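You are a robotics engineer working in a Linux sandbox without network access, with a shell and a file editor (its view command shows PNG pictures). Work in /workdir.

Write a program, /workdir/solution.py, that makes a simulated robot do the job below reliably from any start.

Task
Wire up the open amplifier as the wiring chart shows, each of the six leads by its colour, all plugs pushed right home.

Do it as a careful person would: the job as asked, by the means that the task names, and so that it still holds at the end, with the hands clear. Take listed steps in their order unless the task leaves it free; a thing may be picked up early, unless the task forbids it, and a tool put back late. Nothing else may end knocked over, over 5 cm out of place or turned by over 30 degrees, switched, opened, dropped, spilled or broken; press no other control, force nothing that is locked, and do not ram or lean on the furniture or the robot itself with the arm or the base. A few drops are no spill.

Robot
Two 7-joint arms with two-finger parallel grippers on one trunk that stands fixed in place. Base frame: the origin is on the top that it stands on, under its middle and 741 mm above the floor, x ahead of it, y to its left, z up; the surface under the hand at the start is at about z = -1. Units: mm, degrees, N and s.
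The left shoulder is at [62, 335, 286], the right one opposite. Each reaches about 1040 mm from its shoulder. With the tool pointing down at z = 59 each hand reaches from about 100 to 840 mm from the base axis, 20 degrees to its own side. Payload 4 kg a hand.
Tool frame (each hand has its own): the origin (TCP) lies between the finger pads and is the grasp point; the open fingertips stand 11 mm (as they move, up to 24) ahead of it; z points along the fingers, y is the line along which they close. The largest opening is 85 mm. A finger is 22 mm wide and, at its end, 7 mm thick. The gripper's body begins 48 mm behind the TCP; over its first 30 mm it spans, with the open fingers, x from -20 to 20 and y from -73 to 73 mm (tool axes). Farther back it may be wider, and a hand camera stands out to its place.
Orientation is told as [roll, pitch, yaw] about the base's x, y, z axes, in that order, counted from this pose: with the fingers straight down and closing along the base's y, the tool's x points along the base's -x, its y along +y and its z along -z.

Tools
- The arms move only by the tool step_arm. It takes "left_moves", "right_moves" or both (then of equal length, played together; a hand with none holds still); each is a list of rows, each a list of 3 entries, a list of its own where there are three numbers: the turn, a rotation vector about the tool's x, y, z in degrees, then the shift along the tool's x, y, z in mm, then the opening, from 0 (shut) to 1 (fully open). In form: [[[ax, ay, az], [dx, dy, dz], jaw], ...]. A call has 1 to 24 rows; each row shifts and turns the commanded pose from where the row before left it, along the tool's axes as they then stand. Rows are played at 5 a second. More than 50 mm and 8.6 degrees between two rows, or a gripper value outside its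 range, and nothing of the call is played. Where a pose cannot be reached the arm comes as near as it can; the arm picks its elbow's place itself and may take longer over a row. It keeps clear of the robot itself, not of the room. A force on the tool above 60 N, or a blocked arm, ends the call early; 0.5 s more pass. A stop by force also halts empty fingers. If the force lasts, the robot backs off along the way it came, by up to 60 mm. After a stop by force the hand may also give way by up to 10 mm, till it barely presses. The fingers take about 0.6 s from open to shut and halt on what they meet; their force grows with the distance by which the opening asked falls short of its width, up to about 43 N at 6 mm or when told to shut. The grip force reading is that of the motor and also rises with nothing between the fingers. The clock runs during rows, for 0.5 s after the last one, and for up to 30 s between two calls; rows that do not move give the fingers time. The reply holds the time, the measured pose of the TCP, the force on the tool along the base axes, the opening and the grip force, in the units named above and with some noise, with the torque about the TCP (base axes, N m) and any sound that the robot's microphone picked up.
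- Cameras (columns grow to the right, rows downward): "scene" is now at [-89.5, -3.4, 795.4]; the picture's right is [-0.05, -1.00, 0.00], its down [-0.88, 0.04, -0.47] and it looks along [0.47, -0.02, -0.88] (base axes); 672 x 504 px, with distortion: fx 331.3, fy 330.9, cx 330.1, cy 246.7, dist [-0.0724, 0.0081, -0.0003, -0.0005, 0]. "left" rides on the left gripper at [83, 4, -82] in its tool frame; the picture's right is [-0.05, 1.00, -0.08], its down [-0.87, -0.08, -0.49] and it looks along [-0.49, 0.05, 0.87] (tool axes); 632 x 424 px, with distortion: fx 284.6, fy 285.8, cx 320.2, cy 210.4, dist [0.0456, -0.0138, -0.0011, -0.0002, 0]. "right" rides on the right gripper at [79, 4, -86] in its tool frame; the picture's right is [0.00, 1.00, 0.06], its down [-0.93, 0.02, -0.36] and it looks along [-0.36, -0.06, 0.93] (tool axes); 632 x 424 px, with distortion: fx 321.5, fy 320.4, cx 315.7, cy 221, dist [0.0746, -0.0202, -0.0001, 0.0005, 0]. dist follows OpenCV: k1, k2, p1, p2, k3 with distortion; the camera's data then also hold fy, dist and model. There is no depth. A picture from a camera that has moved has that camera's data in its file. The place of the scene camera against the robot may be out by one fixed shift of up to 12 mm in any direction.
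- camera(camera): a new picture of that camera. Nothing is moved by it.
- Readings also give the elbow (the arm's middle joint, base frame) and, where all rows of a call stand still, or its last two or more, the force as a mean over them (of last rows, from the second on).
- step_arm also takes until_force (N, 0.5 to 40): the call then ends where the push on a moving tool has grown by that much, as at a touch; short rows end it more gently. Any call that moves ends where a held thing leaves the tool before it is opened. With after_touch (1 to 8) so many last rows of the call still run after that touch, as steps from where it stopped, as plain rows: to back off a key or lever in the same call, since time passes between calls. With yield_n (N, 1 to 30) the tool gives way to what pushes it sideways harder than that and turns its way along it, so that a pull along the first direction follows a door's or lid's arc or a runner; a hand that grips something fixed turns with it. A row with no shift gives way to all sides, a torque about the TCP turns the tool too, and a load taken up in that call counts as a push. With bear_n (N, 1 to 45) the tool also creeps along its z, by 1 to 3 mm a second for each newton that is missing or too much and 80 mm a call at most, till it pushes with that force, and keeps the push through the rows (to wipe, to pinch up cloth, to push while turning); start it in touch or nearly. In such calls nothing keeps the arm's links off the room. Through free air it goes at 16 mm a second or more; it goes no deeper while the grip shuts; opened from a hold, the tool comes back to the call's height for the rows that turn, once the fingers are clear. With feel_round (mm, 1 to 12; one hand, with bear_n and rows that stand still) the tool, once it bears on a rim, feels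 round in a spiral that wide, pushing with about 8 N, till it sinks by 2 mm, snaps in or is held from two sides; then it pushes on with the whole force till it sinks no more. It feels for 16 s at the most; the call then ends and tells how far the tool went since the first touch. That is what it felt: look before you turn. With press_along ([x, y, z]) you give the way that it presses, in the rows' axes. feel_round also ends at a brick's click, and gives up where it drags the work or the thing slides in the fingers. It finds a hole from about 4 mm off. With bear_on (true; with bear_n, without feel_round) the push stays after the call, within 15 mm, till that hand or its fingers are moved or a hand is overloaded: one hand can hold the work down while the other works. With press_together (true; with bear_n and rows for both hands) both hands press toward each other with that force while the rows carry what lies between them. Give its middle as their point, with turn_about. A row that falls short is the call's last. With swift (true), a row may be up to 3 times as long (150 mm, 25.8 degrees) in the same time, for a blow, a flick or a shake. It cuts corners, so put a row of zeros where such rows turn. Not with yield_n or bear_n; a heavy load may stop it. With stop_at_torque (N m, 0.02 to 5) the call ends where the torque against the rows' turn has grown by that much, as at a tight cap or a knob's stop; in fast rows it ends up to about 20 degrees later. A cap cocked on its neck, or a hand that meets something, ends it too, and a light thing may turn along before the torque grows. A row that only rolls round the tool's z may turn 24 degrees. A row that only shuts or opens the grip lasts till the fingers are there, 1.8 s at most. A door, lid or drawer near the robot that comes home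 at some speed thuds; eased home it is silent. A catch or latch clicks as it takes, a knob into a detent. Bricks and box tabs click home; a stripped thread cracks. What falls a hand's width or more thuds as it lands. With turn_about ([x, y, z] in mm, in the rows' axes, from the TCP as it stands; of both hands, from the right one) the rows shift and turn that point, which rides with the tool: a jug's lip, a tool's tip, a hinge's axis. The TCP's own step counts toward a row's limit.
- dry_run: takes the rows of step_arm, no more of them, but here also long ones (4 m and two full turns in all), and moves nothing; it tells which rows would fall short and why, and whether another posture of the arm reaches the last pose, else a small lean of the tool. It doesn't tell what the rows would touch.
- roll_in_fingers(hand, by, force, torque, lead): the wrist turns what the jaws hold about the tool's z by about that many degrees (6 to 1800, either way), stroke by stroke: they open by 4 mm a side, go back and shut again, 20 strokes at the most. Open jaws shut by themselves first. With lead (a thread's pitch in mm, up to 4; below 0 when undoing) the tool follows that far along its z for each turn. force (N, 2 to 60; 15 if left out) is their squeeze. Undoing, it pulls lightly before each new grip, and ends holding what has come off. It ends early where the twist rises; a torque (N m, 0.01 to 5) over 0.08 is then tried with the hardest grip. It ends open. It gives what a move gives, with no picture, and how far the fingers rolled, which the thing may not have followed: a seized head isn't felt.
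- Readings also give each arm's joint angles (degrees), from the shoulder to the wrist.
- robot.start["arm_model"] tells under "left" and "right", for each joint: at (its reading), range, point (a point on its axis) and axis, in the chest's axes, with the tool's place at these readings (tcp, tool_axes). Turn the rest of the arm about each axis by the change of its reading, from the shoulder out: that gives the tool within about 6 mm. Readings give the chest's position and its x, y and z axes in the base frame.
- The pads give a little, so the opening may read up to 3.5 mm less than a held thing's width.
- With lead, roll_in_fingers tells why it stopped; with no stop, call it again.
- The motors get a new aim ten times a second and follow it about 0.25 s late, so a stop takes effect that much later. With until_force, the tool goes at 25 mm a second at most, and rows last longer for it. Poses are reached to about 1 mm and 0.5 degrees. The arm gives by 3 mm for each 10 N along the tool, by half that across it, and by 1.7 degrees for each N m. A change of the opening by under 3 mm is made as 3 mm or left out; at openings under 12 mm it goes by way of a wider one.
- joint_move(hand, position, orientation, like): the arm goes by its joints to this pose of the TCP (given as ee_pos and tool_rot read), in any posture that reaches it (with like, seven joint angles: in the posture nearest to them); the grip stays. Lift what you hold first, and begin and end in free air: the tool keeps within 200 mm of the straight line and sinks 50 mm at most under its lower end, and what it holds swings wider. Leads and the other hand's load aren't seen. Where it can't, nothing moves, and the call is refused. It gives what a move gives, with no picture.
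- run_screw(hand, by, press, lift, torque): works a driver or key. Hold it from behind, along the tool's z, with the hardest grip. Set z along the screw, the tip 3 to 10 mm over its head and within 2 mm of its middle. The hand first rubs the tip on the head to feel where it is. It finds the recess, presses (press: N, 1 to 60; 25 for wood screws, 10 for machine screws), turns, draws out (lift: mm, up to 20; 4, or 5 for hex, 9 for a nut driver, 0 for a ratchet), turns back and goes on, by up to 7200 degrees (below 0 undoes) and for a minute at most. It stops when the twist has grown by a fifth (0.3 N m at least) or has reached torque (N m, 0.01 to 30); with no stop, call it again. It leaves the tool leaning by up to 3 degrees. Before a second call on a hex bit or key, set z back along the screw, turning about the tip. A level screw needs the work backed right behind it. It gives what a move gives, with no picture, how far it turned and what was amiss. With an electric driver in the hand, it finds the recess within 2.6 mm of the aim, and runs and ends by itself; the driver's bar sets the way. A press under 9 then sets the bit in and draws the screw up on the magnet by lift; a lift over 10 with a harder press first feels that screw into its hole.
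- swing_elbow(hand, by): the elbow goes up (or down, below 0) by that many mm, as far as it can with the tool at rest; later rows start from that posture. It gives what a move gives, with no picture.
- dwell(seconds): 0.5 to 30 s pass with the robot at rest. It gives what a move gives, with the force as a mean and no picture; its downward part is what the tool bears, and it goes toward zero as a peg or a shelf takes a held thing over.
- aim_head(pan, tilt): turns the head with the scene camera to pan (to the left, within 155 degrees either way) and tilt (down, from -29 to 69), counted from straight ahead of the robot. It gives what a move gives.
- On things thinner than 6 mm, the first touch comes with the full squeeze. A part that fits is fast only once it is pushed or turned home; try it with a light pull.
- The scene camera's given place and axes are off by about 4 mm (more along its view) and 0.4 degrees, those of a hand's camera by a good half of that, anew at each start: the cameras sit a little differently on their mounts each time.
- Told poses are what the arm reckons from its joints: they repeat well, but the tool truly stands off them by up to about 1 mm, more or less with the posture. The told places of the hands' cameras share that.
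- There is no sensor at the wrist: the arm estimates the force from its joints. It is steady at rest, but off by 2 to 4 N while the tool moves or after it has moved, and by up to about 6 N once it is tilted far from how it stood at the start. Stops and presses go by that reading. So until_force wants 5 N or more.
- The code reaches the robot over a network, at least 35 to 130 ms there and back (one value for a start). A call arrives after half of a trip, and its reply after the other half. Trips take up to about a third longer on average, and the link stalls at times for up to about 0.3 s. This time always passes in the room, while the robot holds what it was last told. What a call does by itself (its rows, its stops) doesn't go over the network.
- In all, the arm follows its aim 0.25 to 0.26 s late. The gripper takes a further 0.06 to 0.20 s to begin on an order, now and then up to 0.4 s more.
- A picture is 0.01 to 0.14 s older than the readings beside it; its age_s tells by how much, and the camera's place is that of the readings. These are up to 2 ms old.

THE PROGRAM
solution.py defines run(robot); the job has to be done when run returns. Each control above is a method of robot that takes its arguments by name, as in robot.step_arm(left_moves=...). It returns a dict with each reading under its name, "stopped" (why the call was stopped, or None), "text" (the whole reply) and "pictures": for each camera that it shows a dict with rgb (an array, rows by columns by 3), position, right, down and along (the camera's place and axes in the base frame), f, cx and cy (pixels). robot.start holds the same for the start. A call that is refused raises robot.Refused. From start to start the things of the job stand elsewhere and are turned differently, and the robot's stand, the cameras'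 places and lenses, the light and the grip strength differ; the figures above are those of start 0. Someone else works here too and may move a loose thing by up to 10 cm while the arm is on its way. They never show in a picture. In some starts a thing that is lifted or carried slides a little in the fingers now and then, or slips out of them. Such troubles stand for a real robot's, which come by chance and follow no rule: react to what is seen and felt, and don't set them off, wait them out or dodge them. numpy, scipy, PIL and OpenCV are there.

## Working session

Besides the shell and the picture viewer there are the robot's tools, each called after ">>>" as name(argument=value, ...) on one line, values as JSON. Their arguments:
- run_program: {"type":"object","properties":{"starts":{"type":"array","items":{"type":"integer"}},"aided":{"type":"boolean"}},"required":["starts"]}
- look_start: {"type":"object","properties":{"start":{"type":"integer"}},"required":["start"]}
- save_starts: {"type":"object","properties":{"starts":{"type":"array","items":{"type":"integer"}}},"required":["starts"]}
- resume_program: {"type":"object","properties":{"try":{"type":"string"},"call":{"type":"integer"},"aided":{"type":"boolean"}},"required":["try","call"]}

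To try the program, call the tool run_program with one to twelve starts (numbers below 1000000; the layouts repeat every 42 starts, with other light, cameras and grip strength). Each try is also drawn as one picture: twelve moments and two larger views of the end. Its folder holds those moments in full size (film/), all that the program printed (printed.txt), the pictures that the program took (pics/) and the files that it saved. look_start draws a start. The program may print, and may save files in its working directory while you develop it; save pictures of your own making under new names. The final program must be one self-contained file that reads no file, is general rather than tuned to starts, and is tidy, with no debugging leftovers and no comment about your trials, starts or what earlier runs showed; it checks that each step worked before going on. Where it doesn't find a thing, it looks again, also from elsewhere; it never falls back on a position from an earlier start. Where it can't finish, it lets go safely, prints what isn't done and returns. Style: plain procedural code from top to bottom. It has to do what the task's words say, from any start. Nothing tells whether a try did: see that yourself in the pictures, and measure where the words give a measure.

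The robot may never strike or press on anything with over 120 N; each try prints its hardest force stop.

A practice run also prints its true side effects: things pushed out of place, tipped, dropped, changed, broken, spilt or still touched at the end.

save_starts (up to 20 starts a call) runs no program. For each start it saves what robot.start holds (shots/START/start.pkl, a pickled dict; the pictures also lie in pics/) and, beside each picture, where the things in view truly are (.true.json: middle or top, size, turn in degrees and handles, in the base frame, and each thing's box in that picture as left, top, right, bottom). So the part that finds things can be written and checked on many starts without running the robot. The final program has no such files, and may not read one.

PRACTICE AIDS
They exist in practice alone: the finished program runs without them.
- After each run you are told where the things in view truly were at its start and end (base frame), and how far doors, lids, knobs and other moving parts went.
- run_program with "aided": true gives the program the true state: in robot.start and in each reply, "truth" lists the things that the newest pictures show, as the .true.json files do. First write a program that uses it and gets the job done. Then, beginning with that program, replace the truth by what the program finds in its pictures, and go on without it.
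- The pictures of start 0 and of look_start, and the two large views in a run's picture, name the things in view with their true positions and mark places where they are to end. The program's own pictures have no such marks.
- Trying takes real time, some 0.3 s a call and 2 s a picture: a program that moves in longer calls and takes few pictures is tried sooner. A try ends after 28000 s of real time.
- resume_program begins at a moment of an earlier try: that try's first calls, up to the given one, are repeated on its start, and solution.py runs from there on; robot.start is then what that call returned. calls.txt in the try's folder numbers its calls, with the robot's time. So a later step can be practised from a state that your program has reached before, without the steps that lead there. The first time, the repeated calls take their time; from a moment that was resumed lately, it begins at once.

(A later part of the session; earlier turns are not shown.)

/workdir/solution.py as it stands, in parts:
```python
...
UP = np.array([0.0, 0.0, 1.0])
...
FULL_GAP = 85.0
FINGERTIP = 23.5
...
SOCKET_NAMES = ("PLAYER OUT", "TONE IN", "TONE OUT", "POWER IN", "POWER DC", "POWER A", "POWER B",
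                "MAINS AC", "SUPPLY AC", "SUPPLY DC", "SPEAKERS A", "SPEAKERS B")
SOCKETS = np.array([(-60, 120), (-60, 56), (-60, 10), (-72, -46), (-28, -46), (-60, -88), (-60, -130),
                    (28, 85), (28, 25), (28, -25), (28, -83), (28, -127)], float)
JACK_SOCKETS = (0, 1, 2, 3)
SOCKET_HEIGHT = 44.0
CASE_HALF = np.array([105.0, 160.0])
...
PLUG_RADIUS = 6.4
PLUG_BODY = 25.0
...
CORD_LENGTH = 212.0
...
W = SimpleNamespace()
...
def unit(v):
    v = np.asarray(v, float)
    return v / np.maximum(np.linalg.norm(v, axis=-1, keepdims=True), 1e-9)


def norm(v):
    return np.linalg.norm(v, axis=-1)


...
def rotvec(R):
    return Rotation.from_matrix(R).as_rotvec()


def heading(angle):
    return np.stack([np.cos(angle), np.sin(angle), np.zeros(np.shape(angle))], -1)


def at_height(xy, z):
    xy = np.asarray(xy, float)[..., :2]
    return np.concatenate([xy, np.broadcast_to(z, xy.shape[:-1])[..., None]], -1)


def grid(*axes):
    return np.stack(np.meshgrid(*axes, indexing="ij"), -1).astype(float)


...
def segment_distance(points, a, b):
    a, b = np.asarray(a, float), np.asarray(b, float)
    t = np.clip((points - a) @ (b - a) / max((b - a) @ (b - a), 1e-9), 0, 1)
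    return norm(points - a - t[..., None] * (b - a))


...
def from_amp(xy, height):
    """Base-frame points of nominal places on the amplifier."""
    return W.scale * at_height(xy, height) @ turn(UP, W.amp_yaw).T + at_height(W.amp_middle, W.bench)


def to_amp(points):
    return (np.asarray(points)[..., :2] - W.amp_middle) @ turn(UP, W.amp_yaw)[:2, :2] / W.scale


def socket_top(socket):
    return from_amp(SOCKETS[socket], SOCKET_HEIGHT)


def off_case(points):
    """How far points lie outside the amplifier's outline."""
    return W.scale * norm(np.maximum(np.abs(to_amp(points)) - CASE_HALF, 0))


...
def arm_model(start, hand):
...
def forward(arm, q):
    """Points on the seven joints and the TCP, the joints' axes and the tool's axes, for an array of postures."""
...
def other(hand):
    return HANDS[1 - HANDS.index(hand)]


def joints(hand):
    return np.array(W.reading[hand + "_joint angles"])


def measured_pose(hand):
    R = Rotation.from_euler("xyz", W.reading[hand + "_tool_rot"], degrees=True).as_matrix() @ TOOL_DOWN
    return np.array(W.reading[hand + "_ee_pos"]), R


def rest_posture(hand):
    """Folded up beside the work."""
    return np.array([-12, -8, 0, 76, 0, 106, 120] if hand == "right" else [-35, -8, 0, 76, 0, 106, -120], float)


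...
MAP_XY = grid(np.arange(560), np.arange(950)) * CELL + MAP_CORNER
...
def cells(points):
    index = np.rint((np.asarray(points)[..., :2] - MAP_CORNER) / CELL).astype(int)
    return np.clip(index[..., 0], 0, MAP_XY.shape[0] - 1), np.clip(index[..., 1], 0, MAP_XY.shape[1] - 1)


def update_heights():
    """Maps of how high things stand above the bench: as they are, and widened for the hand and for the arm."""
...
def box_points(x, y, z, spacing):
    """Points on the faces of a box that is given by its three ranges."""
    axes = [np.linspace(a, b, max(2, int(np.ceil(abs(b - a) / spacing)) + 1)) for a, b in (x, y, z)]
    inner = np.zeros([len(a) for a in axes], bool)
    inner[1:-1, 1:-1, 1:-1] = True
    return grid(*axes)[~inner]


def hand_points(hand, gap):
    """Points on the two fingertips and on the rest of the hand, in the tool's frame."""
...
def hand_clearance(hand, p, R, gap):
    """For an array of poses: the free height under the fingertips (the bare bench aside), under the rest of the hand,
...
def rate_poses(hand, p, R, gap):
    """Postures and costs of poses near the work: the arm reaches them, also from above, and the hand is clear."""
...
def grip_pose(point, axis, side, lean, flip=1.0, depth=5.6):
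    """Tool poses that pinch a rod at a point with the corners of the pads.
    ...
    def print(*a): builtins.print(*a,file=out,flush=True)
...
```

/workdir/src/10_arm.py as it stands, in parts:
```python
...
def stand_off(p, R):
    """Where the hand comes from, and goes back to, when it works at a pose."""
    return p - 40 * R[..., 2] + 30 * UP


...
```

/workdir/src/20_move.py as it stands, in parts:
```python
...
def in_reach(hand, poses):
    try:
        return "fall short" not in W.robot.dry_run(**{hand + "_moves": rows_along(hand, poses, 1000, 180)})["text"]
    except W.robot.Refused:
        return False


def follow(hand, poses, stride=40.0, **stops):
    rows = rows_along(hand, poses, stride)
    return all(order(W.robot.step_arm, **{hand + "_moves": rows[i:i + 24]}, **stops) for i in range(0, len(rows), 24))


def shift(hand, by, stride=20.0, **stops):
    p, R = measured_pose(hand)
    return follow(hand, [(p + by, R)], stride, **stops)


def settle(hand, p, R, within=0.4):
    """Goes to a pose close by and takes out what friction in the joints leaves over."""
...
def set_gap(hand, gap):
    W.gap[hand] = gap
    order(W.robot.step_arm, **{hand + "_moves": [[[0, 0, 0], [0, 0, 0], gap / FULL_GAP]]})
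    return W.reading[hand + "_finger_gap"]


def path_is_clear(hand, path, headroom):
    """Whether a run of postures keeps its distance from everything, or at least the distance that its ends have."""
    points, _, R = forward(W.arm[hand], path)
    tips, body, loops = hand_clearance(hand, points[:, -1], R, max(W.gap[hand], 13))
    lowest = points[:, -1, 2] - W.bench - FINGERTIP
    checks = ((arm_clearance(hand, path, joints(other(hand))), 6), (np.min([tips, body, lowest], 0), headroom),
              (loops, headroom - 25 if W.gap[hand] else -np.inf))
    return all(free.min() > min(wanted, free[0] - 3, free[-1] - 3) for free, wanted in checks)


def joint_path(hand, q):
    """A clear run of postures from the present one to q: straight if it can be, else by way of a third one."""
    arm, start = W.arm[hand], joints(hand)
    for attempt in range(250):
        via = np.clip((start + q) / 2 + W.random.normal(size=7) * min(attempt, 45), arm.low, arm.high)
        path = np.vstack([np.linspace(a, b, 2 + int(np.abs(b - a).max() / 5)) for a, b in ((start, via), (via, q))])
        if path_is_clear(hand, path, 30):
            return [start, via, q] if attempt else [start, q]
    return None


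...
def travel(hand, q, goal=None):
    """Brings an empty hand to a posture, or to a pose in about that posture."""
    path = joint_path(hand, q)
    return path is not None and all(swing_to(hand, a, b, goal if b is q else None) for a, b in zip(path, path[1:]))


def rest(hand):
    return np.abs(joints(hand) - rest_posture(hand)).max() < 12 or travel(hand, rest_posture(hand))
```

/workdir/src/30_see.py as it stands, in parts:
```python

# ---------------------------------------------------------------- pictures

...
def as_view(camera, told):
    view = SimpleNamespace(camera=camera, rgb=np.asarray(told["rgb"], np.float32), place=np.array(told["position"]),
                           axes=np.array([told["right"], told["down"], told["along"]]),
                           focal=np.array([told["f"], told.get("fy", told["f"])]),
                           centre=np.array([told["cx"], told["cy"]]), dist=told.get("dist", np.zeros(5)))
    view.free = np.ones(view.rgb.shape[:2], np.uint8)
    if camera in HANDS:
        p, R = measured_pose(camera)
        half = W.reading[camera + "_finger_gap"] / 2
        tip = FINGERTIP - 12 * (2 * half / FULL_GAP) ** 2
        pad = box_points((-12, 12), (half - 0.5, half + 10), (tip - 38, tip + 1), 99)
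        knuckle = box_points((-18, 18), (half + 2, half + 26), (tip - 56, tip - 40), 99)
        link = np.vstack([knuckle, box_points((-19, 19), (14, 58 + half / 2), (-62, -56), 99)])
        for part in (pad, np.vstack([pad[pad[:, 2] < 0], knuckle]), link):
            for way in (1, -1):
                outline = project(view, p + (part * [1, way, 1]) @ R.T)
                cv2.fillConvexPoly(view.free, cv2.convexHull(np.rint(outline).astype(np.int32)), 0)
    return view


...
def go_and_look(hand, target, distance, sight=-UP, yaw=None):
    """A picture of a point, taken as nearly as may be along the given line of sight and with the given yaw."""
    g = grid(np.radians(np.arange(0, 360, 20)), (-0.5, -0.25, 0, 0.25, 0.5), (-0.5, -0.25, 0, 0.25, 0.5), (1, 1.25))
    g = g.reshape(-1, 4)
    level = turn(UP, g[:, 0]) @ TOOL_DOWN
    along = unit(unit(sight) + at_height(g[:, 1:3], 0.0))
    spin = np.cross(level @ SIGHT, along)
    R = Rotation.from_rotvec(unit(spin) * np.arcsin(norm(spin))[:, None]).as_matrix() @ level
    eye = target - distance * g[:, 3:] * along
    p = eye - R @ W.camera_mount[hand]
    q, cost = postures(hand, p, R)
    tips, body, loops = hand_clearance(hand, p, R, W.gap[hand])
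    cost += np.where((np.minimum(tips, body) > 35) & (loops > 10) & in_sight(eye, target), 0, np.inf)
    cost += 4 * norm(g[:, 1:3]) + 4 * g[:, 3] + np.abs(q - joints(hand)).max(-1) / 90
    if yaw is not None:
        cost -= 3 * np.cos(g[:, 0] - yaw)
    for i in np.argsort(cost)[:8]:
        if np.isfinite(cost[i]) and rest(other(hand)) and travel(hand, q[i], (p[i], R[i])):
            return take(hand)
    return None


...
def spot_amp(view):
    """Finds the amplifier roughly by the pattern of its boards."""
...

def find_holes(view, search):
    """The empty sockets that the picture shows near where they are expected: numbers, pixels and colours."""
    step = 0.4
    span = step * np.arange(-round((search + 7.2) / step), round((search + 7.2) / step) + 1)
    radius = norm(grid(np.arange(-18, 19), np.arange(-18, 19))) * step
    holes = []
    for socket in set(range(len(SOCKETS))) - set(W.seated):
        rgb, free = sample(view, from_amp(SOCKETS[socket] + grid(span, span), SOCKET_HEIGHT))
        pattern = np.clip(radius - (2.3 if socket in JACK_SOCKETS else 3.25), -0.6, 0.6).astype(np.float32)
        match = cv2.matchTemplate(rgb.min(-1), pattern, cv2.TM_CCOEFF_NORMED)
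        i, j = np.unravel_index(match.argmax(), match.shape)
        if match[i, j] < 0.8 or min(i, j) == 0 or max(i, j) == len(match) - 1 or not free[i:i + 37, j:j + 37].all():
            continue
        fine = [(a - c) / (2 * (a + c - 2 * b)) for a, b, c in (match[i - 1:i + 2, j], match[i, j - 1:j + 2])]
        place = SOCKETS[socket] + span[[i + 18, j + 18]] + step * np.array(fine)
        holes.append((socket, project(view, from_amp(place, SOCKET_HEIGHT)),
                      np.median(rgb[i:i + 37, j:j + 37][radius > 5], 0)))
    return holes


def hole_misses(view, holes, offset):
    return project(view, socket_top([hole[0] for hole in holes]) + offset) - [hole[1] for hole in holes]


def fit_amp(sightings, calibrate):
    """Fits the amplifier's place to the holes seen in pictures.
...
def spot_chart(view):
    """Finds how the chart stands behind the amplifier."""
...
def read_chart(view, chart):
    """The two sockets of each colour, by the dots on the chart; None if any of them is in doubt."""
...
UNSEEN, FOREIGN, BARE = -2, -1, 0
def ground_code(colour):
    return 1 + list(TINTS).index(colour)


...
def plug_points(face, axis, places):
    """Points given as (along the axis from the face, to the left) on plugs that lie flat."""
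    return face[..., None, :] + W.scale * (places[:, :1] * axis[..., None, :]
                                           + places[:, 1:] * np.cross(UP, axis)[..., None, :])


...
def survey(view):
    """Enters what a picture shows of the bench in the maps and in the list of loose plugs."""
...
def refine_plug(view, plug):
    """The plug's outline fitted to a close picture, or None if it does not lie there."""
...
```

```bash
cd /workdir && cat >> src/20_move.py <<'E'


def carry_path(hand, held, stations, goal_q, bulge):
    """Postures and poses that take a held point through stations, each a place and a share of the turn to goal_q.

    The place is kept to, the turn only as far as the joints allow.
    """
    arm, start = W.arm[hand], joints(hand)
    q, path, poses = start, [], []
    for (a, done), (b, due) in zip(stations, stations[1:]):
        count = int(np.ceil(max(norm(b - a) / 30, (due - done) * np.abs(goal_q - start).max() / 6, 1)))
        for t in np.linspace(0, 1, count + 1)[1:]:
            place, share = a + t * (b - a), done + t * (due - done)
            wanted = forward(arm, start + share * (goal_q - start) + np.sin(np.pi * share) * bulge)[2]
            for _ in range(3):
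                points, axes, R = forward(arm, q)
                tip = points[-1] + R @ held
                slopes = np.hstack([np.cross(axes, tip - points[:-1]), 60 * axes]).T
                miss = np.r_[place - tip, 60 * rotvec(wanted @ R.T)]
                for _ in range(2):
                    next_q = q + np.degrees(slopes.T @ np.linalg.solve(slopes @ slopes.T + 40 * np.eye(6), miss))
                    slopes = slopes * ((next_q > arm.low - 2) & (next_q < arm.high + 2))
                q = np.clip(next_q, arm.low - 2, arm.high + 2)
            path.append(q)
            poses.append((place - R @ held, R))
    return np.array(path), poses


def plan_carry(hand, held, stations, goal_q, goal_R):
    """Poses that bring a held point through stations and the tool to goal_R, or None where the arm can't do it."""
    for attempt in range(8):
        path, poses = carry_path(hand, held, stations, goal_q, W.random.normal(size=7) * min(8 * attempt, 22))
        if norm(rotvec(poses[-1][1].T @ goal_R)) < 0.1 and path_is_clear(hand, path, 4, -np.inf):
            poses[-1] = (stations[-1][0] - goal_R @ held, goal_R)
            if in_reach(hand, poses[::-(1 + len(poses) // 23)][::-1]):
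                return poses
    return None


def withdraw(hand):
    """Takes an open hand back from the work, and up."""
    p, R = measured_pose(hand)
    back = stand_off(p, R)
    for rise in (90, 40, 0):
        poses = [(p - 25 * R[:, 2] + 4 * UP, R), (back, R), (back + rise * UP, R)]
        if not rise or in_reach(hand, poses):
            return follow(hand, poses, 16.0)
E
python - <<'E'
s=open('/workdir/src/20_move.py').read()
s=s.replace("def path_is_clear(hand, path, headroom):","def path_is_clear(hand, path, headroom, over_loops):").replace("(loops, headroom - 25 if W.gap[hand] else -np.inf))","(loops, over_loops))").replace("path_is_clear(hand, path, 30)","path_is_clear(hand, path, 30, 5)")
open('/workdir/src/20_move.py','w').write(s)
s=open('/workdir/src/30_see.py').read()
s=s.replace("def find_holes(view, search):","def find_holes(view, search, sockets=None):").replace("for socket in set(range(len(SOCKETS))) - set(W.seated):","for socket in set(range(len(SOCKETS))) - set(W.seated) if sockets is None else sockets:")
s=s.replace("tips, body, loops = hand_clearance(hand, p, R, W.gap[hand])","tips, body, loops = hand_clearance(hand, p, R, FULL_GAP)")
s=s.replace("""travel(hand, q[i], (p[i], R[i])):
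""","""travel(hand, q[i], (p[i], R[i])):
            if W.gap[hand] < FULL_GAP:
                set_gap(hand, FULL_GAP)
""")
open('/workdir/src/30_see.py','w').write(s)
E
cat > src/40_plan.py <<'E'


# ---------------------------------------------------------------- choosing grips and places

LEANS = np.array([35.0, 40.0, 45.0, 50.0, 55.0])
SIDES = np.radians(np.arange(0, 360, 10))
WAYS = np.radians(np.arange(0, 360, 12))
GRIP_BACK = 19.3
LANDING_DISTANCE = 195.0


def opening(play=4.5):
    return 2 * (PLUG_RADIUS * W.scale + play)


def on_bench(xy):
    return at_height(xy, W.bench + PLUG_RADIUS * W.scale)


def open_sockets(colour):
    return [socket for socket in W.wiring[colour] if socket not in W.seated]


def anchor_of(colour):
    """The socket that a half-done lead hangs on, or None."""
    return next((socket for socket in W.wiring[colour] if socket in W.seated), None)


def loose_plugs(colour):
    anchor = anchor_of(colour)
    plugs = [plug for plug in W.plugs if plug.colour == colour
             and (anchor is None or norm(plug.face - socket_top(anchor)) < CORD_LENGTH + 50)]
    return sorted(plugs, key=lambda plug: -plug.score)[:len(open_sockets(colour))]


def crowding(hand, plug, p, R, gap):
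    """The cost of the other plugs and cords that lie where the fingers come down."""
    tips = np.vstack([hand_points(hand, gap)[0], box_points((-11, 11), (-gap / 2, gap / 2), (14, FINGERTIP), 3)])
    tips = p[:, None] + tips @ np.swapaxes(R, 1, 2)
    low = tips[..., 2] < W.bench + 13
    ground = W.ground[cells(tips)]
    cost = 12 * (low & (ground > 0) & (ground != ground_code(plug.colour))).sum(1) / np.maximum(low.sum(1), 1)
    for near in (near for colour in TINTS for near in loose_plugs(colour) if near is not plug):
        ends = (near.face - np.array([[3], [PLUG_BODY - 1]]) * W.scale * near.axis)[:, :2]
        room = np.where(low, segment_distance(tips[..., :2], *ends), np.inf).min(1)
        cost += np.where(room > 3.5, np.maximum(8.5 - room, 0), np.inf)
    return cost


def rate_picks(hand, plug, point, leans, flips):
    """For ways to take hold of a lead at a point: their postures, costs and the openings to come down with."""
    p, R = grip_pose(point, plug.axis, UP, leans, flips, point[2] - W.bench - 0.8)
    q, cost = rate_poses(hand, p, R, opening())
    wide, narrow = crowding(hand, plug, p, R, opening()), crowding(hand, plug, p, R, opening(2)) + 1
    failed = sum(3.0 * (np.abs(leans - lean) < 8) + 1 for who, where, lean in W.failures
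                 if who == hand and norm(where - point) < 12)
    return q, cost + np.minimum(wide, narrow) + failed, np.where(wide <= narrow, opening(), opening(2))


def rate_insertions(hand, socket):
    """Postures and costs, by lean and side, of holding a plug in a socket."""
    g = grid(LEANS, SIDES).reshape(-1, 2)
    p, R = grip_pose(socket_top(socket) + GRIP_BACK * W.scale * UP, -UP, heading(g[:, 1]), g[:, 0])
    q, cost = rate_poses(hand, p, R, opening())
    return q.reshape(len(LEANS), -1, 7), cost.reshape(len(LEANS), -1)


def rate_lies(points, axes, onward):
    """The cost of taking a plug from each of some places on the bench, given what follows for each hand and lean."""
    least = np.full(len(points), np.inf)
    for hand in HANDS:
        for k in np.argsort(onward[hand]):
            todo = np.flatnonzero(least > onward[hand][k] + 0.3)
            if len(todo):
                cost = rate_poses(hand, *grip_pose(points[todo], axes[todo], UP, LEANS[k]), opening())[1]
                least[todo] = np.minimum(least[todo], cost + onward[hand][k])
    return least


def ground_cost(colour, points):
    """How badly patches of points (the last axis but one) are taken up by other things."""
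    ground = W.ground[cells(points)]
    blocked = (W.heights[1][cells(points)] > 0) | (ground == FOREIGN)
    return (15 * blocked + 30 * ((ground > 0) & (ground != ground_code(colour))) + (ground == UNSEEN)).mean(-1)


def rate_landings(colour, first, second):
    """For each way out from the first socket, the cost of laying the lead's other plug on the bench there."""
    g = grid(WAYS, (115, 135, 155), (-0.35, 0.35)).reshape(-1, 3)
    W.seated[first] = colour
    update_heights()
    lies = rate_lies(on_bench(socket_top(first) + W.scale * g[:, 1:2] * heading(g[:, 0])), heading(g[:, 0] + g[:, 2]),
                     {hand: rate_insertions(hand, second)[1].min(1) for hand in HANDS})
    del W.seated[first]
    update_heights()
    strip = plug_points(socket_top(first), heading(WAYS), grid(np.arange(84, 226, 3), np.arange(-36, 37, 3)).reshape(-1, 2))
    drape = plug_points(socket_top(first), heading(WAYS), grid(np.arange(10, 130, 5), (-10, 10)).reshape(-1, 2))
    return (np.minimum(lies, 14).reshape(len(WAYS), -1).mean(1) + ground_cost(colour, strip)
            + 8 * (W.loops[cells(drape)] > 0).mean(1))


def deliveries(colour):
    """For each hand and lean, the ways to put a plug of this lead into a socket, the cheapest first."""
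    sockets, anchor = open_sockets(colour), anchor_of(colour)
    found = {hand: [[] for _ in LEANS] for hand in HANDS}
    for socket in sockets:
        if anchor is None:
            by_way = (rate_landings(colour, socket, sum(sockets) - socket)
                      + 2.5 * np.maximum(np.cos(SIDES[:, None] - WAYS) + 0.5, 0))
            extra, ways = by_way.min(1), WAYS[by_way.argmin(1)]
        else:
            extra = 1.5 * np.maximum(heading(SIDES) @ unit(socket_top(anchor) - socket_top(socket)), 0)
            ways = [None] * len(SIDES)
        for hand in HANDS:
            q, cost = rate_insertions(hand, socket)
            for k, j in np.argwhere(np.isfinite(cost)):
                R = grip_pose(np.zeros(3), -UP, heading(SIDES[j]), LEANS[k])[1]
                found[hand][k].append(SimpleNamespace(cost=cost[k, j] + extra[j], socket=socket, side=heading(SIDES[j]),
                                                      way=ways[j], q=q[k, j], R=R))
    return found


def ranked(options, q):
    """Deliveries with their costs from a posture, the cheapest first.  A tethered plug should be turned little."""
    costs = [option.cost + np.abs(option.q - q).max() / (80 if option.way is None else 160) for option in options]
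    return [(costs[i], options[i]) for i in np.argsort(costs)]


def best_pick(colour, options):
    """The cheapest grip with which a plug of this lead goes straight into a socket, or None."""
    picks = []
    for plug in loose_plugs(colour):
        for hand in HANDS:
            q, cost, gap = rate_picks(hand, plug, plug.face - GRIP_BACK * W.scale * plug.axis, LEANS, 1.0)
            for k in np.flatnonzero(np.isfinite(cost)):
                if options[hand][k]:
                    onward = ranked(options[hand][k], q[k])
                    picks.append(SimpleNamespace(cost=cost[k] + onward[0][0] + 12 * max(1.65 - plug.score, 0), hand=hand,
                                                 plug=plug, back=GRIP_BACK, lean=LEANS[k], flip=1.0, q=q[k], gap=gap[k],
                                                 onward=[option for _, option in onward]))
    return min(picks, key=lambda pick: pick.cost, default=None)


def rate_new_lies(plug, options):
    """Places and headings near a plug to which it may be moved, with the cost of going on from there."""
    turns = np.radians(np.arange(0, 360, 20))
    xy = grid(np.arange(-200, 201, 25), np.arange(-200, 201, 25)).reshape(-1, 2)
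    points = on_bench(plug.face[:2] + xy[norm(xy) <= 200])
    lane = np.linspace(plug.face - 12 * plug.axis, points, 40, axis=1)
    points = points[(W.heights[0][cells(lane[:, 2:])] < 30).all(1) & (W.ground[cells(points)] >= BARE)]
    points, axes = np.repeat(points, len(turns), 0), np.tile(heading(turns), (len(points), 1))
    cost = norm(points - plug.face) / 120
    cost += ground_cost(plug.colour, plug_points(points, axes, grid(range(-36, 40, 4), range(-24, 25, 4)).reshape(-1, 2)))
    for near in (near for near in loose_plugs(plug.colour) if near is not plug):
        cost += np.maximum(70 - norm(points - near.face + 12 * near.axis), 0) / 8
    if anchor_of(plug.colour) is not None:
        span = (points - 14 * axes - socket_top(anchor_of(plug.colour))) * [1, 1, 0]
        bend = 1 - (unit(span) * axes).sum(1)
        cost += np.where(27 + np.hypot(norm(span), 80) + 25 * bend < CORD_LENGTH * W.scale, bend, np.inf)
    onward = {hand: np.array([min((option.cost for option in by_lean), default=np.inf) for by_lean in options[hand]])
              for hand in HANDS}
    ok = cost < 8
    lies = np.full(len(points), np.inf)
    lies[ok] = rate_lies(points[ok], axes[ok], onward)
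    capped = np.minimum(lies, lies.min(initial=99) + 8).reshape(-1, len(turns))
    return points, axes, cost + 0.5 * lies + 0.25 * (np.roll(capped, 1, 1) + np.roll(capped, -1, 1)).ravel()


def best_move(colour, options):
    """The cheapest way to lay a plug of this lead where it can be taken for its socket, or None."""
    moves = []
    leans, flips = grid((-45, -25, 0, 25, 45), (1, -1)).reshape(-1, 2).T
    for plug in loose_plugs(colour):
        points, axes, onward = rate_new_lies(plug, options)
        best = [i for i in np.argsort(onward)[:150] if np.isfinite(onward[i])]
        for hand, back in ((hand, back) for hand in HANDS for back in (PLUG_BODY / 2,) if best):
            q, cost, gap = rate_picks(hand, plug, plug.face - back * W.scale * plug.axis, leans, flips)
            for k in np.flatnonzero(np.isfinite(cost)):
                p, R = grip_pose(points[best] + (GRIP_BACK - back) * axes[best], axes[best], UP, leans[k], flips[k])
                end_q, total = rate_poses(hand, p, R, opening())
                total += cost[k] + onward[best] + np.abs(end_q - q[k]).max(1) / 90
                targets = [(p[i], R[i], end_q[i]) for i in np.argsort(total)[:5] if np.isfinite(total[i])]
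                if targets:
                    moves.append(SimpleNamespace(cost=total.min(), hand=hand, plug=plug, back=back, lean=leans[k],
                                                 flip=flips[k], q=q[k], gap=gap[k], onward=targets))
    return min(moves, key=lambda move: move.cost, default=None)
E
cat > src/50_job.py <<'E'


# ---------------------------------------------------------------- handling the plugs

# Where the pin is tried, from the expected middle of the hole: (toward the hand, along the line of the fingers).
PROBES = ((0, 0), (2.2, 0), (-2.2, 0), (0, 2), (0, -2), (4.4, 0), (-4.4, 0), (6.6, 0), (-6.6, 0))
# Places on the bench, in the amplifier's measure, from which the leads are looked for.
LOOKOUTS = (((60, -290), "right"), ((-130, -270), "right"), ((-210, -70), "right"),
            ((-210, 70), "left"), ((-130, 270), "left"), ((70, 290), "left"))


def holds_plug(hand):
    return abs(W.reading[hand + "_finger_gap"] - 2 * PLUG_RADIUS * W.scale) < 2.0


def look_at_bench(hand, point, distance):
    """Surveys the bench round a point, with the other hand if this one can't."""
    view = go_and_look(hand, on_bench(point), distance) or go_and_look(other(hand), on_bench(point), distance)
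    if view:
        follow_amp(view)
        survey(view)
        update_heights()
    return view


def follow_amp(view):
    """Makes sure that the amplifier stands where it stood, and finds it again if it doesn't."""
    return True


def take_up(pick):
    """Closes the fingers on a plug that lies on the bench.  Gives the place of its face in the tool's frame, or None."""
    hand = pick.hand

    def pose_on(plug):
        return grip_pose(plug.face - pick.back * W.scale * plug.axis, plug.axis, UP, pick.lean, pick.flip,
                         PLUG_RADIUS * W.scale - 0.8)

    W.failures.append((hand, pick.plug.face - pick.back * W.scale * pick.plug.axis, pick.lean))
    p, R = pose_on(pick.plug)
    set_gap(hand, pick.gap)
    if not (rest(other(hand)) and travel(hand, pick.q, (stand_off(p, R), R))):
        return None
    plug = refine_plug(take(hand), pick.plug)
    if plug is None:
        return None
    p, R = pose_on(plug)
    if settle(hand, p + 15 * UP, R, 0.7):
        follow(hand, [(p - 5 * UP, R)], 4.0, until_force=6)
        touch = measured_pose(hand)[0]
        if touch[2] < p[2] + 3.2:
            shift(hand, 0.8 * UP * (touch[2] < p[2] + 1))
            set_gap(hand, 0.0)
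            if holds_plug(hand):
                plug = refine_plug(take(hand), plug) or plug
                p, R = measured_pose(hand)
                return (plug.face - p) @ R
            set_gap(hand, pick.gap)
    withdraw(hand)
    return None


def put_down(hand, p, R):
    """Lowers a held plug onto the bench and lets go."""
    follow(hand, [(p - 3 * UP, R)], 4.0, until_force=6)
    set_gap(hand, opening())
    withdraw(hand)


def move_plug(move):
    """Lays a plug in a better place."""
    hand, face = move.hand, take_up(move)
    if face is None:
        return
    p, R = measured_pose(hand)
    for end_p, end_R, end_q in move.onward:
        here, there = p + R @ face, end_p + end_R @ face
        stations = ((here, 0), (here + 25 * UP, 0), (here + 50 * UP, 0.1), (there + 50 * UP, 1), (there + 10 * UP, 1))
        poses = plan_carry(hand, face, stations, end_q, end_R)
        if poses:
            follow(hand, poses, 25.0)
            W.last_seen[move.plug.colour] = there
            p, R = end_p, end_R
            break
    put_down(hand, p, R)


def route_to_socket(colour, here, option):
    """The stations of a plug's face from where it is to a point near its socket."""
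    top = socket_top(option.socket)
    if option.way is None:
        near = top + 25 * unit((here - top) * [1, 1, 0])
        return ((here, 0), (here + 20 * UP, 0), (at_height(0.85 * here + 0.15 * top, top[2] + 65), 0.25),
                (at_height(0.5 * here + 0.5 * top, top[2] + 85), 0.85), (near + 60 * UP, 1))
    hang = top + LANDING_DISTANCE * W.scale * heading(option.way) + 30 * option.side
    corners = []
    if off_case(np.linspace(here, hang, 30)[4:-4]).min() == 0 and off_case(here) > 0:
        start, end = to_amp(here)[1], to_amp(hang)[1]
        corners = [from_amp((-CASE_HALF[0] - 45, np.clip(across, -CASE_HALF[1] - 30, CASE_HALF[1] + 30)), 0)
                   for across in (start, end)]
    plan = at_height([here] + corners + [hang], 0.0)
    under = cells(np.linspace(plan[:-1], plan[1:], 30))
    plan[:, 2] = W.bench + 265 * W.scale + np.clip(np.maximum(W.heights[2][under], W.loops[under]).max(), 30, 110)
    gone = np.r_[0, np.cumsum(norm(np.diff(plan, axis=0)))]
    return ([(here, 0), (here + 40 * UP, 0)] + list(zip(plan, 0.3 + 0.5 * gone / gone[-1]))
            + [(at_height(hang, W.bench + 180 * W.scale), 0.9), (top + 70 * heading(option.way) + 70 * UP, 1)])


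def sight_socket(hand, socket):
    """The top of a socket as the hand's camera sees it from where it is."""
    view = take(hand)
    holes = find_holes(view, 5)
    if not holes:
        return socket_top(socket)
    weights = np.array([[3.0 if hole[0] == socket else 1.5] for hole in holes])
    fit = least_squares(lambda x: np.r_[(hole_misses(view, holes, x) * weights).ravel(), x / 0.8], np.zeros(3),
                        loss="soft_l1", f_scale=2.0)
    return socket_top(socket) + fit.x


def push_home(hand, socket, face, R):
    """Finds the hole with the pin and pushes the plug in until it has snapped and bears."""
    seat = sight_socket(hand, socket) - R @ face
    pin = W.scale * (13 if socket in JACK_SOCKETS else 9)
    toward = unit(-R[:, 2] * [1, 1, 0])
    here = measured_pose(hand)[0]
    if not follow(hand, [(at_height(0.25 * here + 0.75 * seat, seat[2] + pin + 22), R)], 20.0):
        return False
    W.sounds = W.sounds.replace("snap", "")
    for along, across in PROBES:
        at = seat + along * toward + across * R[:, 1]
        if not (settle(hand, at + (pin + 5) * UP, R) and holds_plug(hand)):
            return False
        shift(hand, -11 * UP, 3.0, until_force=7)
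        if measured_pose(hand)[0][2] < seat[2] + pin - 2.5:
            for force in (24, 40, 40):
                shift(hand, -(pin + 10) * UP, 4.0, until_force=force)
                if "snap" in W.sounds:
                    shift(hand, -12 * UP, 4.0, until_force=force)
                    return True
        shift(hand, (seat[2] + pin + 5 - measured_pose(hand)[0][2]) * UP)
    return False


def deliver(hand, colour, face, options):
    """Takes a held plug to a socket and pushes it home.  Failing that, brings it back to where it was."""
    p, R = measured_pose(hand)
    for option in options[:24:2]:
        poses = plan_carry(hand, face, route_to_socket(colour, p + R @ face, option), option.q, option.R)
        if poses:
            break
    else:
        return False
    arrived = follow(hand, poses, 30.0)
    if option.way is not None:
        W.ground[W.ground == ground_code(colour)] = BARE
        W.plugs = [plug for plug in W.plugs if plug.colour != colour]
        W.last_seen[colour] = socket_top(option.socket) + 145 * heading(option.way)
    if arrived and holds_plug(hand) and push_home(hand, option.socket, face, option.R):
        W.seated[option.socket] = colour
        W.ground[W.ground == ground_code(colour)] = BARE
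        W.plugs = [plug for plug in W.plugs if plug.colour != colour]
        update_heights()
        return True
    if arrived and holds_plug(hand):
        follow(hand, poses[::-1], 30.0)
    return False


def plug_in(pick):
    hand, face = pick.hand, take_up(pick)
    if face is None:
        return
    p, R = measured_pose(hand)
    if not deliver(hand, pick.plug.colour, face, pick.onward) and norm(measured_pose(hand)[0] - p) < 45:
        put_down(hand, p, R)
    else:
        set_gap(hand, opening())
        withdraw(hand)


def working_hand():
    return max(HANDS, key=lambda hand: np.abs(joints(hand) - rest_posture(hand)).max())


def find_lead(colour, hand):
    """Takes a fresh look at a lead's loose plugs, and searches the bench if they are gone."""
    spots = [plug.face - 15 * plug.axis for plug in loose_plugs(colour)]
    if len(spots) == 2 and norm(spots[0] - spots[1]) < 130:
        spots = [np.mean(spots, 0)]
    if colour in W.last_seen:
        spots.insert(0, W.last_seen.pop(colour))
    looks = [(hand, spot, distance) for distance in (230, 350) for spot in spots]
    wide = [(who, from_amp(place, 0), 340) for place, who in LOOKOUTS]
    if anchor_of(colour) is not None:
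        wide = sorted(wide, key=lambda look: norm(look[1] - socket_top(anchor_of(colour))))[:2]
    for look in looks + wide:
        view = look_at_bench(*look)
        if any(plug.view is view for plug in loose_plugs(colour)):
            return True
    return False


def wire_lead(colour):
    """Works on one lead for as long as that gets on."""
    for _ in range(7):
        if not open_sockets(colour):
            return
        guess = best_pick(colour, deliveries(colour)) if loose_plugs(colour) and colour not in W.last_seen else None
        if not find_lead(colour, guess.hand if guess else working_hand()):
            return
        options = deliveries(colour)
        pick = best_pick(colour, options)
        least = min((option.cost for hand in HANDS for by_lean in options[hand] for option in by_lean), default=0)
        move = best_move(colour, options) if pick is None or pick.cost > least + 5.5 else None
        if move and (pick is None or move.cost + 2 < pick.cost):
            move_plug(move)
        elif pick:
            plug_in(pick)
        else:
            return


# ---------------------------------------------------------------- the job

def set_up(robot):
    vars(W).clear()
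    W.robot, W.reading, W.sounds, W.random = robot, robot.start, "", np.random.default_rng(0)
    W.arm = {hand: arm_model(robot.start, hand) for hand in HANDS}
    W.gap = dict.fromkeys(HANDS, FULL_GAP)
    W.camera_fix = {camera: np.zeros(6) for camera in HANDS + ("scene",)}
    W.white = dict.fromkeys(HANDS, np.array([1.05, 1.03, 0.92]))
    W.camera_mount = {hand: (robot.start["pictures"][hand]["position"] - measured_pose(hand)[0]) @ measured_pose(hand)[1]
                      for hand in HANDS}
    W.scale, W.bench, W.wiring, W.seated = 1.0, -3.0, None, {}
    W.plugs, W.last_seen, W.failures = [], {}, []
    W.clutter = np.zeros(MAP_XY.shape[:2], bool)
    W.ground = np.full(MAP_XY.shape[:2], UNSEEN, np.int8)


def study_bench():
    """Measures the amplifier with both hands' cameras, reads the chart and maps the leads."""
    if not spot_amp(as_view("scene", W.robot.start["pictures"]["scene"])):
        return False
    W.chart = SimpleNamespace(foot=W.amp_middle + [125, 0], yaw=0.0, scale=1.5, lean=np.radians(30))
    update_heights()
    sightings, views = [], []
    for hand in HANDS:
        way = 1 if hand == "left" else -1
        colours = []
        for across, distance, yaw in ((0, 300, 0), (-60 * way, 240, way * np.pi / 2), (60 * way, 240, -way * np.pi / 2)):
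            view = go_and_look(hand, from_amp((-20, across), SOCKET_HEIGHT + 5), distance, (0, -across / 120, -1), yaw)
            for search in (20, 5):
                holes = find_holes(view, search) if view else []
                if len(holes) > 3:
                    fit_amp(sightings + [(view, holes)], True)
            if len(holes) > 3:
                sightings.append((view, holes))
                colours += [hole[2] / hole[2].mean() for hole in holes]
                W.white[hand] = np.median(colours, 0)
        update_heights()
        for sideways in (0, 0.4, -0.4):
            if W.wiring is None:
                view = go_and_look(hand, at_height(W.amp_middle + [110, 0], W.bench + 150), 290, (1, sideways, -0.8), 0)
                score, chart = spot_chart(view) if view else (0, None)
                if score > 0.6:
                    W.chart, W.wiring = chart, read_chart(view, chart)
                    update_heights()
        views += [go_and_look(hand, from_amp(place, 30), 320) for place, who in LOOKOUTS if who == hand]
    for view in filter(None, views):
        survey(view)
    update_heights()
    return len(sightings) > 1 and W.wiring is not None


def depth_in_case(colour):
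    """How far a lead's sockets lie from the case's front: the far ones are wired while the way to them is free."""
    return SOCKETS[list(W.wiring[colour]), 0].mean() - 0.1 * np.abs(SOCKETS[list(W.wiring[colour]), 1]).mean()


def run(robot):
    set_up(robot)
    if not study_bench():
        print("Not done: the amplifier or its wiring chart could not be made out; no lead is plugged in.")
        return
    for _ in range(2):
        for colour in sorted(W.wiring, key=depth_in_case, reverse=True):
            wire_lead(colour)
    go_and_look(working_hand(), from_amp((-20, 0), 90), 300)
    for hand in HANDS:
        rest(hand)
    for colour in W.wiring:
        for socket in open_sockets(colour):
            print(f"Not done: the {colour} lead is not plugged into {SOCKET_NAMES[socket]}.")
E
cat > dev/dbg.py <<'E'


# ---- debug wrappers
import pickle,time,traceback
_out=open('log.txt','w');_t0=time.time();_log=[];_truth={}
np.set_printoptions(precision=1,suppress=True,linewidth=220)
def say(*a): print('%5.0f %4.0f'%(W.reading['time'],time.time()-_t0),*[round(float(x),2) if isinstance(x,(float,np.floating)) else x for x in a],file=_out,flush=True)
def wrap(name,after):
    f=globals()[name]
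    def g(*a,**k):
        r=f(*a,**k);after(r,*a,**k);return r
    globals()[name]=g
class Counted:
    def __init__(s,r): s.r=r;s.n=0
    def __getattr__(s,k):
        f=getattr(s.r,k)
        if k in('start','Refused'): return f
        def g(**kw):
            s.n+=1
            try: r=f(**kw)
            except s.r.Refused as e: say('  REFUSED',k,e);raise
            if k=='dry_run' and 'fall short' in r['text']: say('  dry',r['text'][:170])
            elif k!='dry_run' and k!='camera' and (r['stopped'] and 'until_force' not in kw or 'out of reach' in r['text']): say('  STOP',k,r['stopped'] or r['text'][-200:])
            if r.get('heard'): say('  heard',r['heard'])
            return r
        return g
def take(camera):
    r=W.robot.camera(camera=camera);pic=r['pictures'][camera]
    _log.append((camera,pic,{k:v for k,v in W.reading.items() if k not in('pictures','truth')},r.get('truth')))
    _truth['now']=r.get('truth') or [];_truth['n']=W.robot.n
    return as_view(camera,pic)
def tr(colour): return [(t['centre'],t.get('tilt')) for t in _truth.get('now',[]) if t['name']==colour+' plug']
def hd(a): return int(np.degrees(np.arctan2(a[1],a[0])))
def pl(p): return '%s %s h%d s%.2f'%(p.colour,p.face[:2].round(),hd(p.axis),p.score)
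wrap('study_bench',lambda r:say('study',r,W.amp_middle,np.degrees(W.amp_yaw),W.bench,'%.3f'%W.scale,[W.camera_fix[h][:3] for h in HANDS],W.wiring,[pl(p) for p in W.plugs]))
wrap('find_lead',lambda r,c,h:(_truth.update(c=c),say('find',c,r,'#%d'%_truth['n'],[pl(p) for p in loose_plugs(c)],tr(c))))
wrap('best_pick',lambda r,c,o:say('  pick',r and (r.hand,pl(r.plug),'lean %d gap %d cost %.1f onward %.1f sock %d'%(r.lean,r.gap,r.cost,r.onward[0].cost,r.onward[0].socket))))
wrap('best_move',lambda r,c,o:say('  move',r and (r.hand,pl(r.plug),'back %d lean %d flip %d cost %.1f'%(r.back,r.lean,r.flip,r.cost),r.onward[0][0])))
wrap('refine_plug',lambda r,v,p:say('    refine #%d'%_truth['n'],r and ((r.face-p.face)[:2],hd(r.axis)-hd(p.axis))))
def _tu(r,pick):
    h=pick.hand;p,R=measured_pose(h);c=p+R@[-11*np.sign(pick.lean*pick.flip),0,FINGERTIP]
    say('  take_up',r,'gap',W.reading[h+'_finger_gap'],'corner z',c[2]-W.bench,tr(pick.plug.colour),'call',W.robot.n)
wrap('take_up',_tu)
wrap('travel',lambda r,h,*a:r or say('  travel failed',h))
wrap('go_and_look',lambda r,h,t,*a:r or say('  no view',h,t))
wrap('plan_carry',lambda r,*a:r or say('  no carry'))
wrap('route_to_socket',lambda r,c,here,o:say('  route sock',o.socket,'side',hd(o.side),'way',o.way is not None and int(np.degrees(o.way)),o.q.round()))
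wrap('sight_socket',lambda r,h,s:say('  sight #%d'%_truth['n'],r-socket_top(s),[x[0] for x in find_holes(as_view(h,_log[-1][1]),5)]) or _truth.update(top=r))
_ph=push_home
def push_home(hand,socket,face,R):
    _truth['face']=face;r=_ph(hand,socket,face,R);_truth.pop('face');say('  PUSH',socket,r,'call',W.robot.n);return r
def _sh(r,h,by,*a,**k):
    if 'face' in _truth and k:
        p,R=measured_pose(h);e=p+R@_truth['face']-_truth['top'];say('    probe',k.get('until_force'),np.array([e@unit(-R[:,2]*[1,1,0]),e@R[:,1],e[2]]),W.reading[h+'_contact_force'],W.reading[h+'_finger_gap'])
wrap('shift',_sh)
def _ss(r,h,s):
    p,R=measured_pose(h);f=p+R@_truth['face'];c=f+UP*W.scale*(9.8 if s<4 else 11.8)
    for x,t in tr(_truth['c']):
        e=np.array(x)-c
        if norm(e)<30: say('    true in hand',np.array([e@unit(-R[:,2]*[1,1,0]),e@R[:,1],e[2]]),'tilt',t)
wrap('sight_socket',_ss)
_run=run
def run(robot):
    try: _run(Counted(robot));say('END',W.seated)
    except Exception: traceback.print_exc(file=_out);_out.flush();raise
    finally: pickle.dump((_log,{k:v for k,v in vars(W).items() if k not in('robot','heights','loops','reading','clutter','plugs')}),open('log.pkl','wb'))
E
cat > dev/mk.sh <<'E'
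cd /workdir; cat src/*.py dev/dbg.py > solution.py; python -m py_compile solution.py && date
E
sh dev/mk.sh
```

```text
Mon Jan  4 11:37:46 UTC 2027
```

>>> run_program(starts=[0,1], aided=true)

```text
start 0: the program ran to its end; ended at 951 s after 518 calls; force stops 7, the hardest at 67 N; side effects: none; picture: runs/012_start0/film.png
truly, at the start (base frame, mm): yellow lead middle [219.0, 217.0, 2.0]; yellow plug middle [190.0, 173.0, 5.0], turned 163.0 degrees; yellow plug middle [180.0, 138.0, 5.0], turned -49.0 degrees; red lead middle [103.0, -96.0, 1.0]; red plug middle [110.0, -8.0, 5.0], turned 142.0 degrees; red plug middle [99.0, -64.0, 5.0], turned -132.0 degrees; white lead middle [355.0, 295.0, 2.0]; white plug middle [391.0, 230.0, 5.0], turned 87.0 degrees; white plug middle [429.0, 251.0, 5.0], turned -138.0 degrees; green lead middle [308.0, -272.0, 2.0]; green plug middle [271.0, -236.0, 5.0], turned -37.0 degrees; green plug middle [341.0, -173.0, 5.0], turned 20.0 degrees; blue lead middle [500.0, 327.0, 2.0]; blue plug middle [449.0, 311.0, 5.0], turned -180.0 degrees; blue plug middle [476.0, 232.0, 5.0], turned 138.0 degrees; purple lead middle [379.0, -297.0, 2.0]
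truly, at the end (base frame, mm): yellow lead middle [296.0, 59.0, 60.0]; yellow plug middle [193.0, 7.0, 8.0], turned -90.0 degrees; yellow plug middle [387.0, 62.0, 56.0], turned -56.0 degrees; red lead middle [293.0, 44.0, 56.0]; red plug middle [193.0, 28.0, 9.0], turned 169.0 degrees; red plug middle [324.0, -7.0, 56.0], turned 108.0 degrees; white lead middle [294.0, 136.0, 72.0]; white plug middle [305.0, 166.0, 53.0], turned -142.0 degrees; white plug middle [300.0, 101.0, 53.0], turned 51.0 degrees; green lead middle [297.0, 18.0, 65.0]; green plug middle [279.0, -3.0, 53.0], turned 72.0 degrees; green plug middle [296.0, 53.0, 53.0], turned 123.0 degrees; blue lead middle [293.0, -89.0, 57.0]; blue plug middle [288.0, -47.0, 56.0], turned -97.0 degrees; blue plug middle [223.0, -92.0, 15.0], turned -123.0 degrees; purple lead middle [236.0, -70.0, 49.0]
Not done: the yellow lead is not plugged into MAINS AC.
Not done: the red lead is not plugged into SUPPLY DC.
Not done: the blue lead is not plugged into SPEAKERS A.
Not done: the purple lead is not plugged into SPEAKERS B.

start 1: the program ran to its end; ended at 1632 s after 946 calls; force stops 15, the hardest at 73 N; side effects: wa blue lead is still touched; picture: runs/012_start1/film.png
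truly, at the start (base frame, mm): yellow lead middle [149.0, 197.0, -1.0]; yellow plug middle [151.0, 111.0, 3.0], turned 69.0 degrees; yellow plug middle [245.0, 175.0, 3.0], turned -120.0 degrees; red lead middle [255.0, -382.0, -1.0]; red plug middle [215.0, -304.0, 3.0], turned 3.0 degrees; red plug middle [278.0, -315.0, 3.0], turned -163.0 degrees; white lead middle [366.0, 278.0, -1.0]; white plug middle [370.0, 200.0, 3.0], turned 27.0 degrees; white plug middle [440.0, 222.0, 3.0], turned -139.0 degrees; green lead middle [383.0, -305.0, -1.0]; green plug middle [312.0, -285.0, 3.0], turned -158.0 degrees; green plug middle [323.0, -239.0, 3.0], turned 60.0 degrees; blue lead middle [542.0, 324.0, -1.0]; blue plug middle [476.0, 263.0, 3.0], turned -36.0 degrees; blue plug middle [581.0, 246.0, 3.0], turned -168.0 degrees; purple lead middle [497.0, -329.0, -1.0]
truly, at the end (base frame, mm): yellow lead middle [260.0, -29.0, 51.0]; yellow plug middle [341.0, -29.0, 56.0], turned -68.0 degrees; yellow plug middle [194.0, 8.0, 6.0], turned -99.0 degrees; red lead middle [269.0, -55.0, 92.0]; red plug middle [324.0, -80.0, 56.0], turned 149.0 degrees; red plug middle [260.0, -83.0, 56.0], turned 100.0 degrees; white lead middle [303.0, 75.0, 91.0]; white plug middle [261.0, 32.0, 53.0], turned 145.0 degrees; white plug middle [282.0, 97.0, 53.0], turned -152.0 degrees; green lead middle [227.0, -72.0, 95.0]; green plug middle [246.0, -16.0, 53.0], turned 115.0 degrees; green plug middle [216.0, -69.0, 53.0], turned -124.0 degrees; blue lead middle [305.0, 527.0, 546.0]; blue plug middle [315.0, 510.0, 494.0], turned -133.0 degrees; blue plug middle [299.0, 536.0, 454.0], turned -42.0 degrees; purple lead middle [228.0, -187.0, 124.0]
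Not done: the yellow lead is not plugged into MAINS AC.
Not done: the blue lead is not plugged into SPEAKERS A.
```

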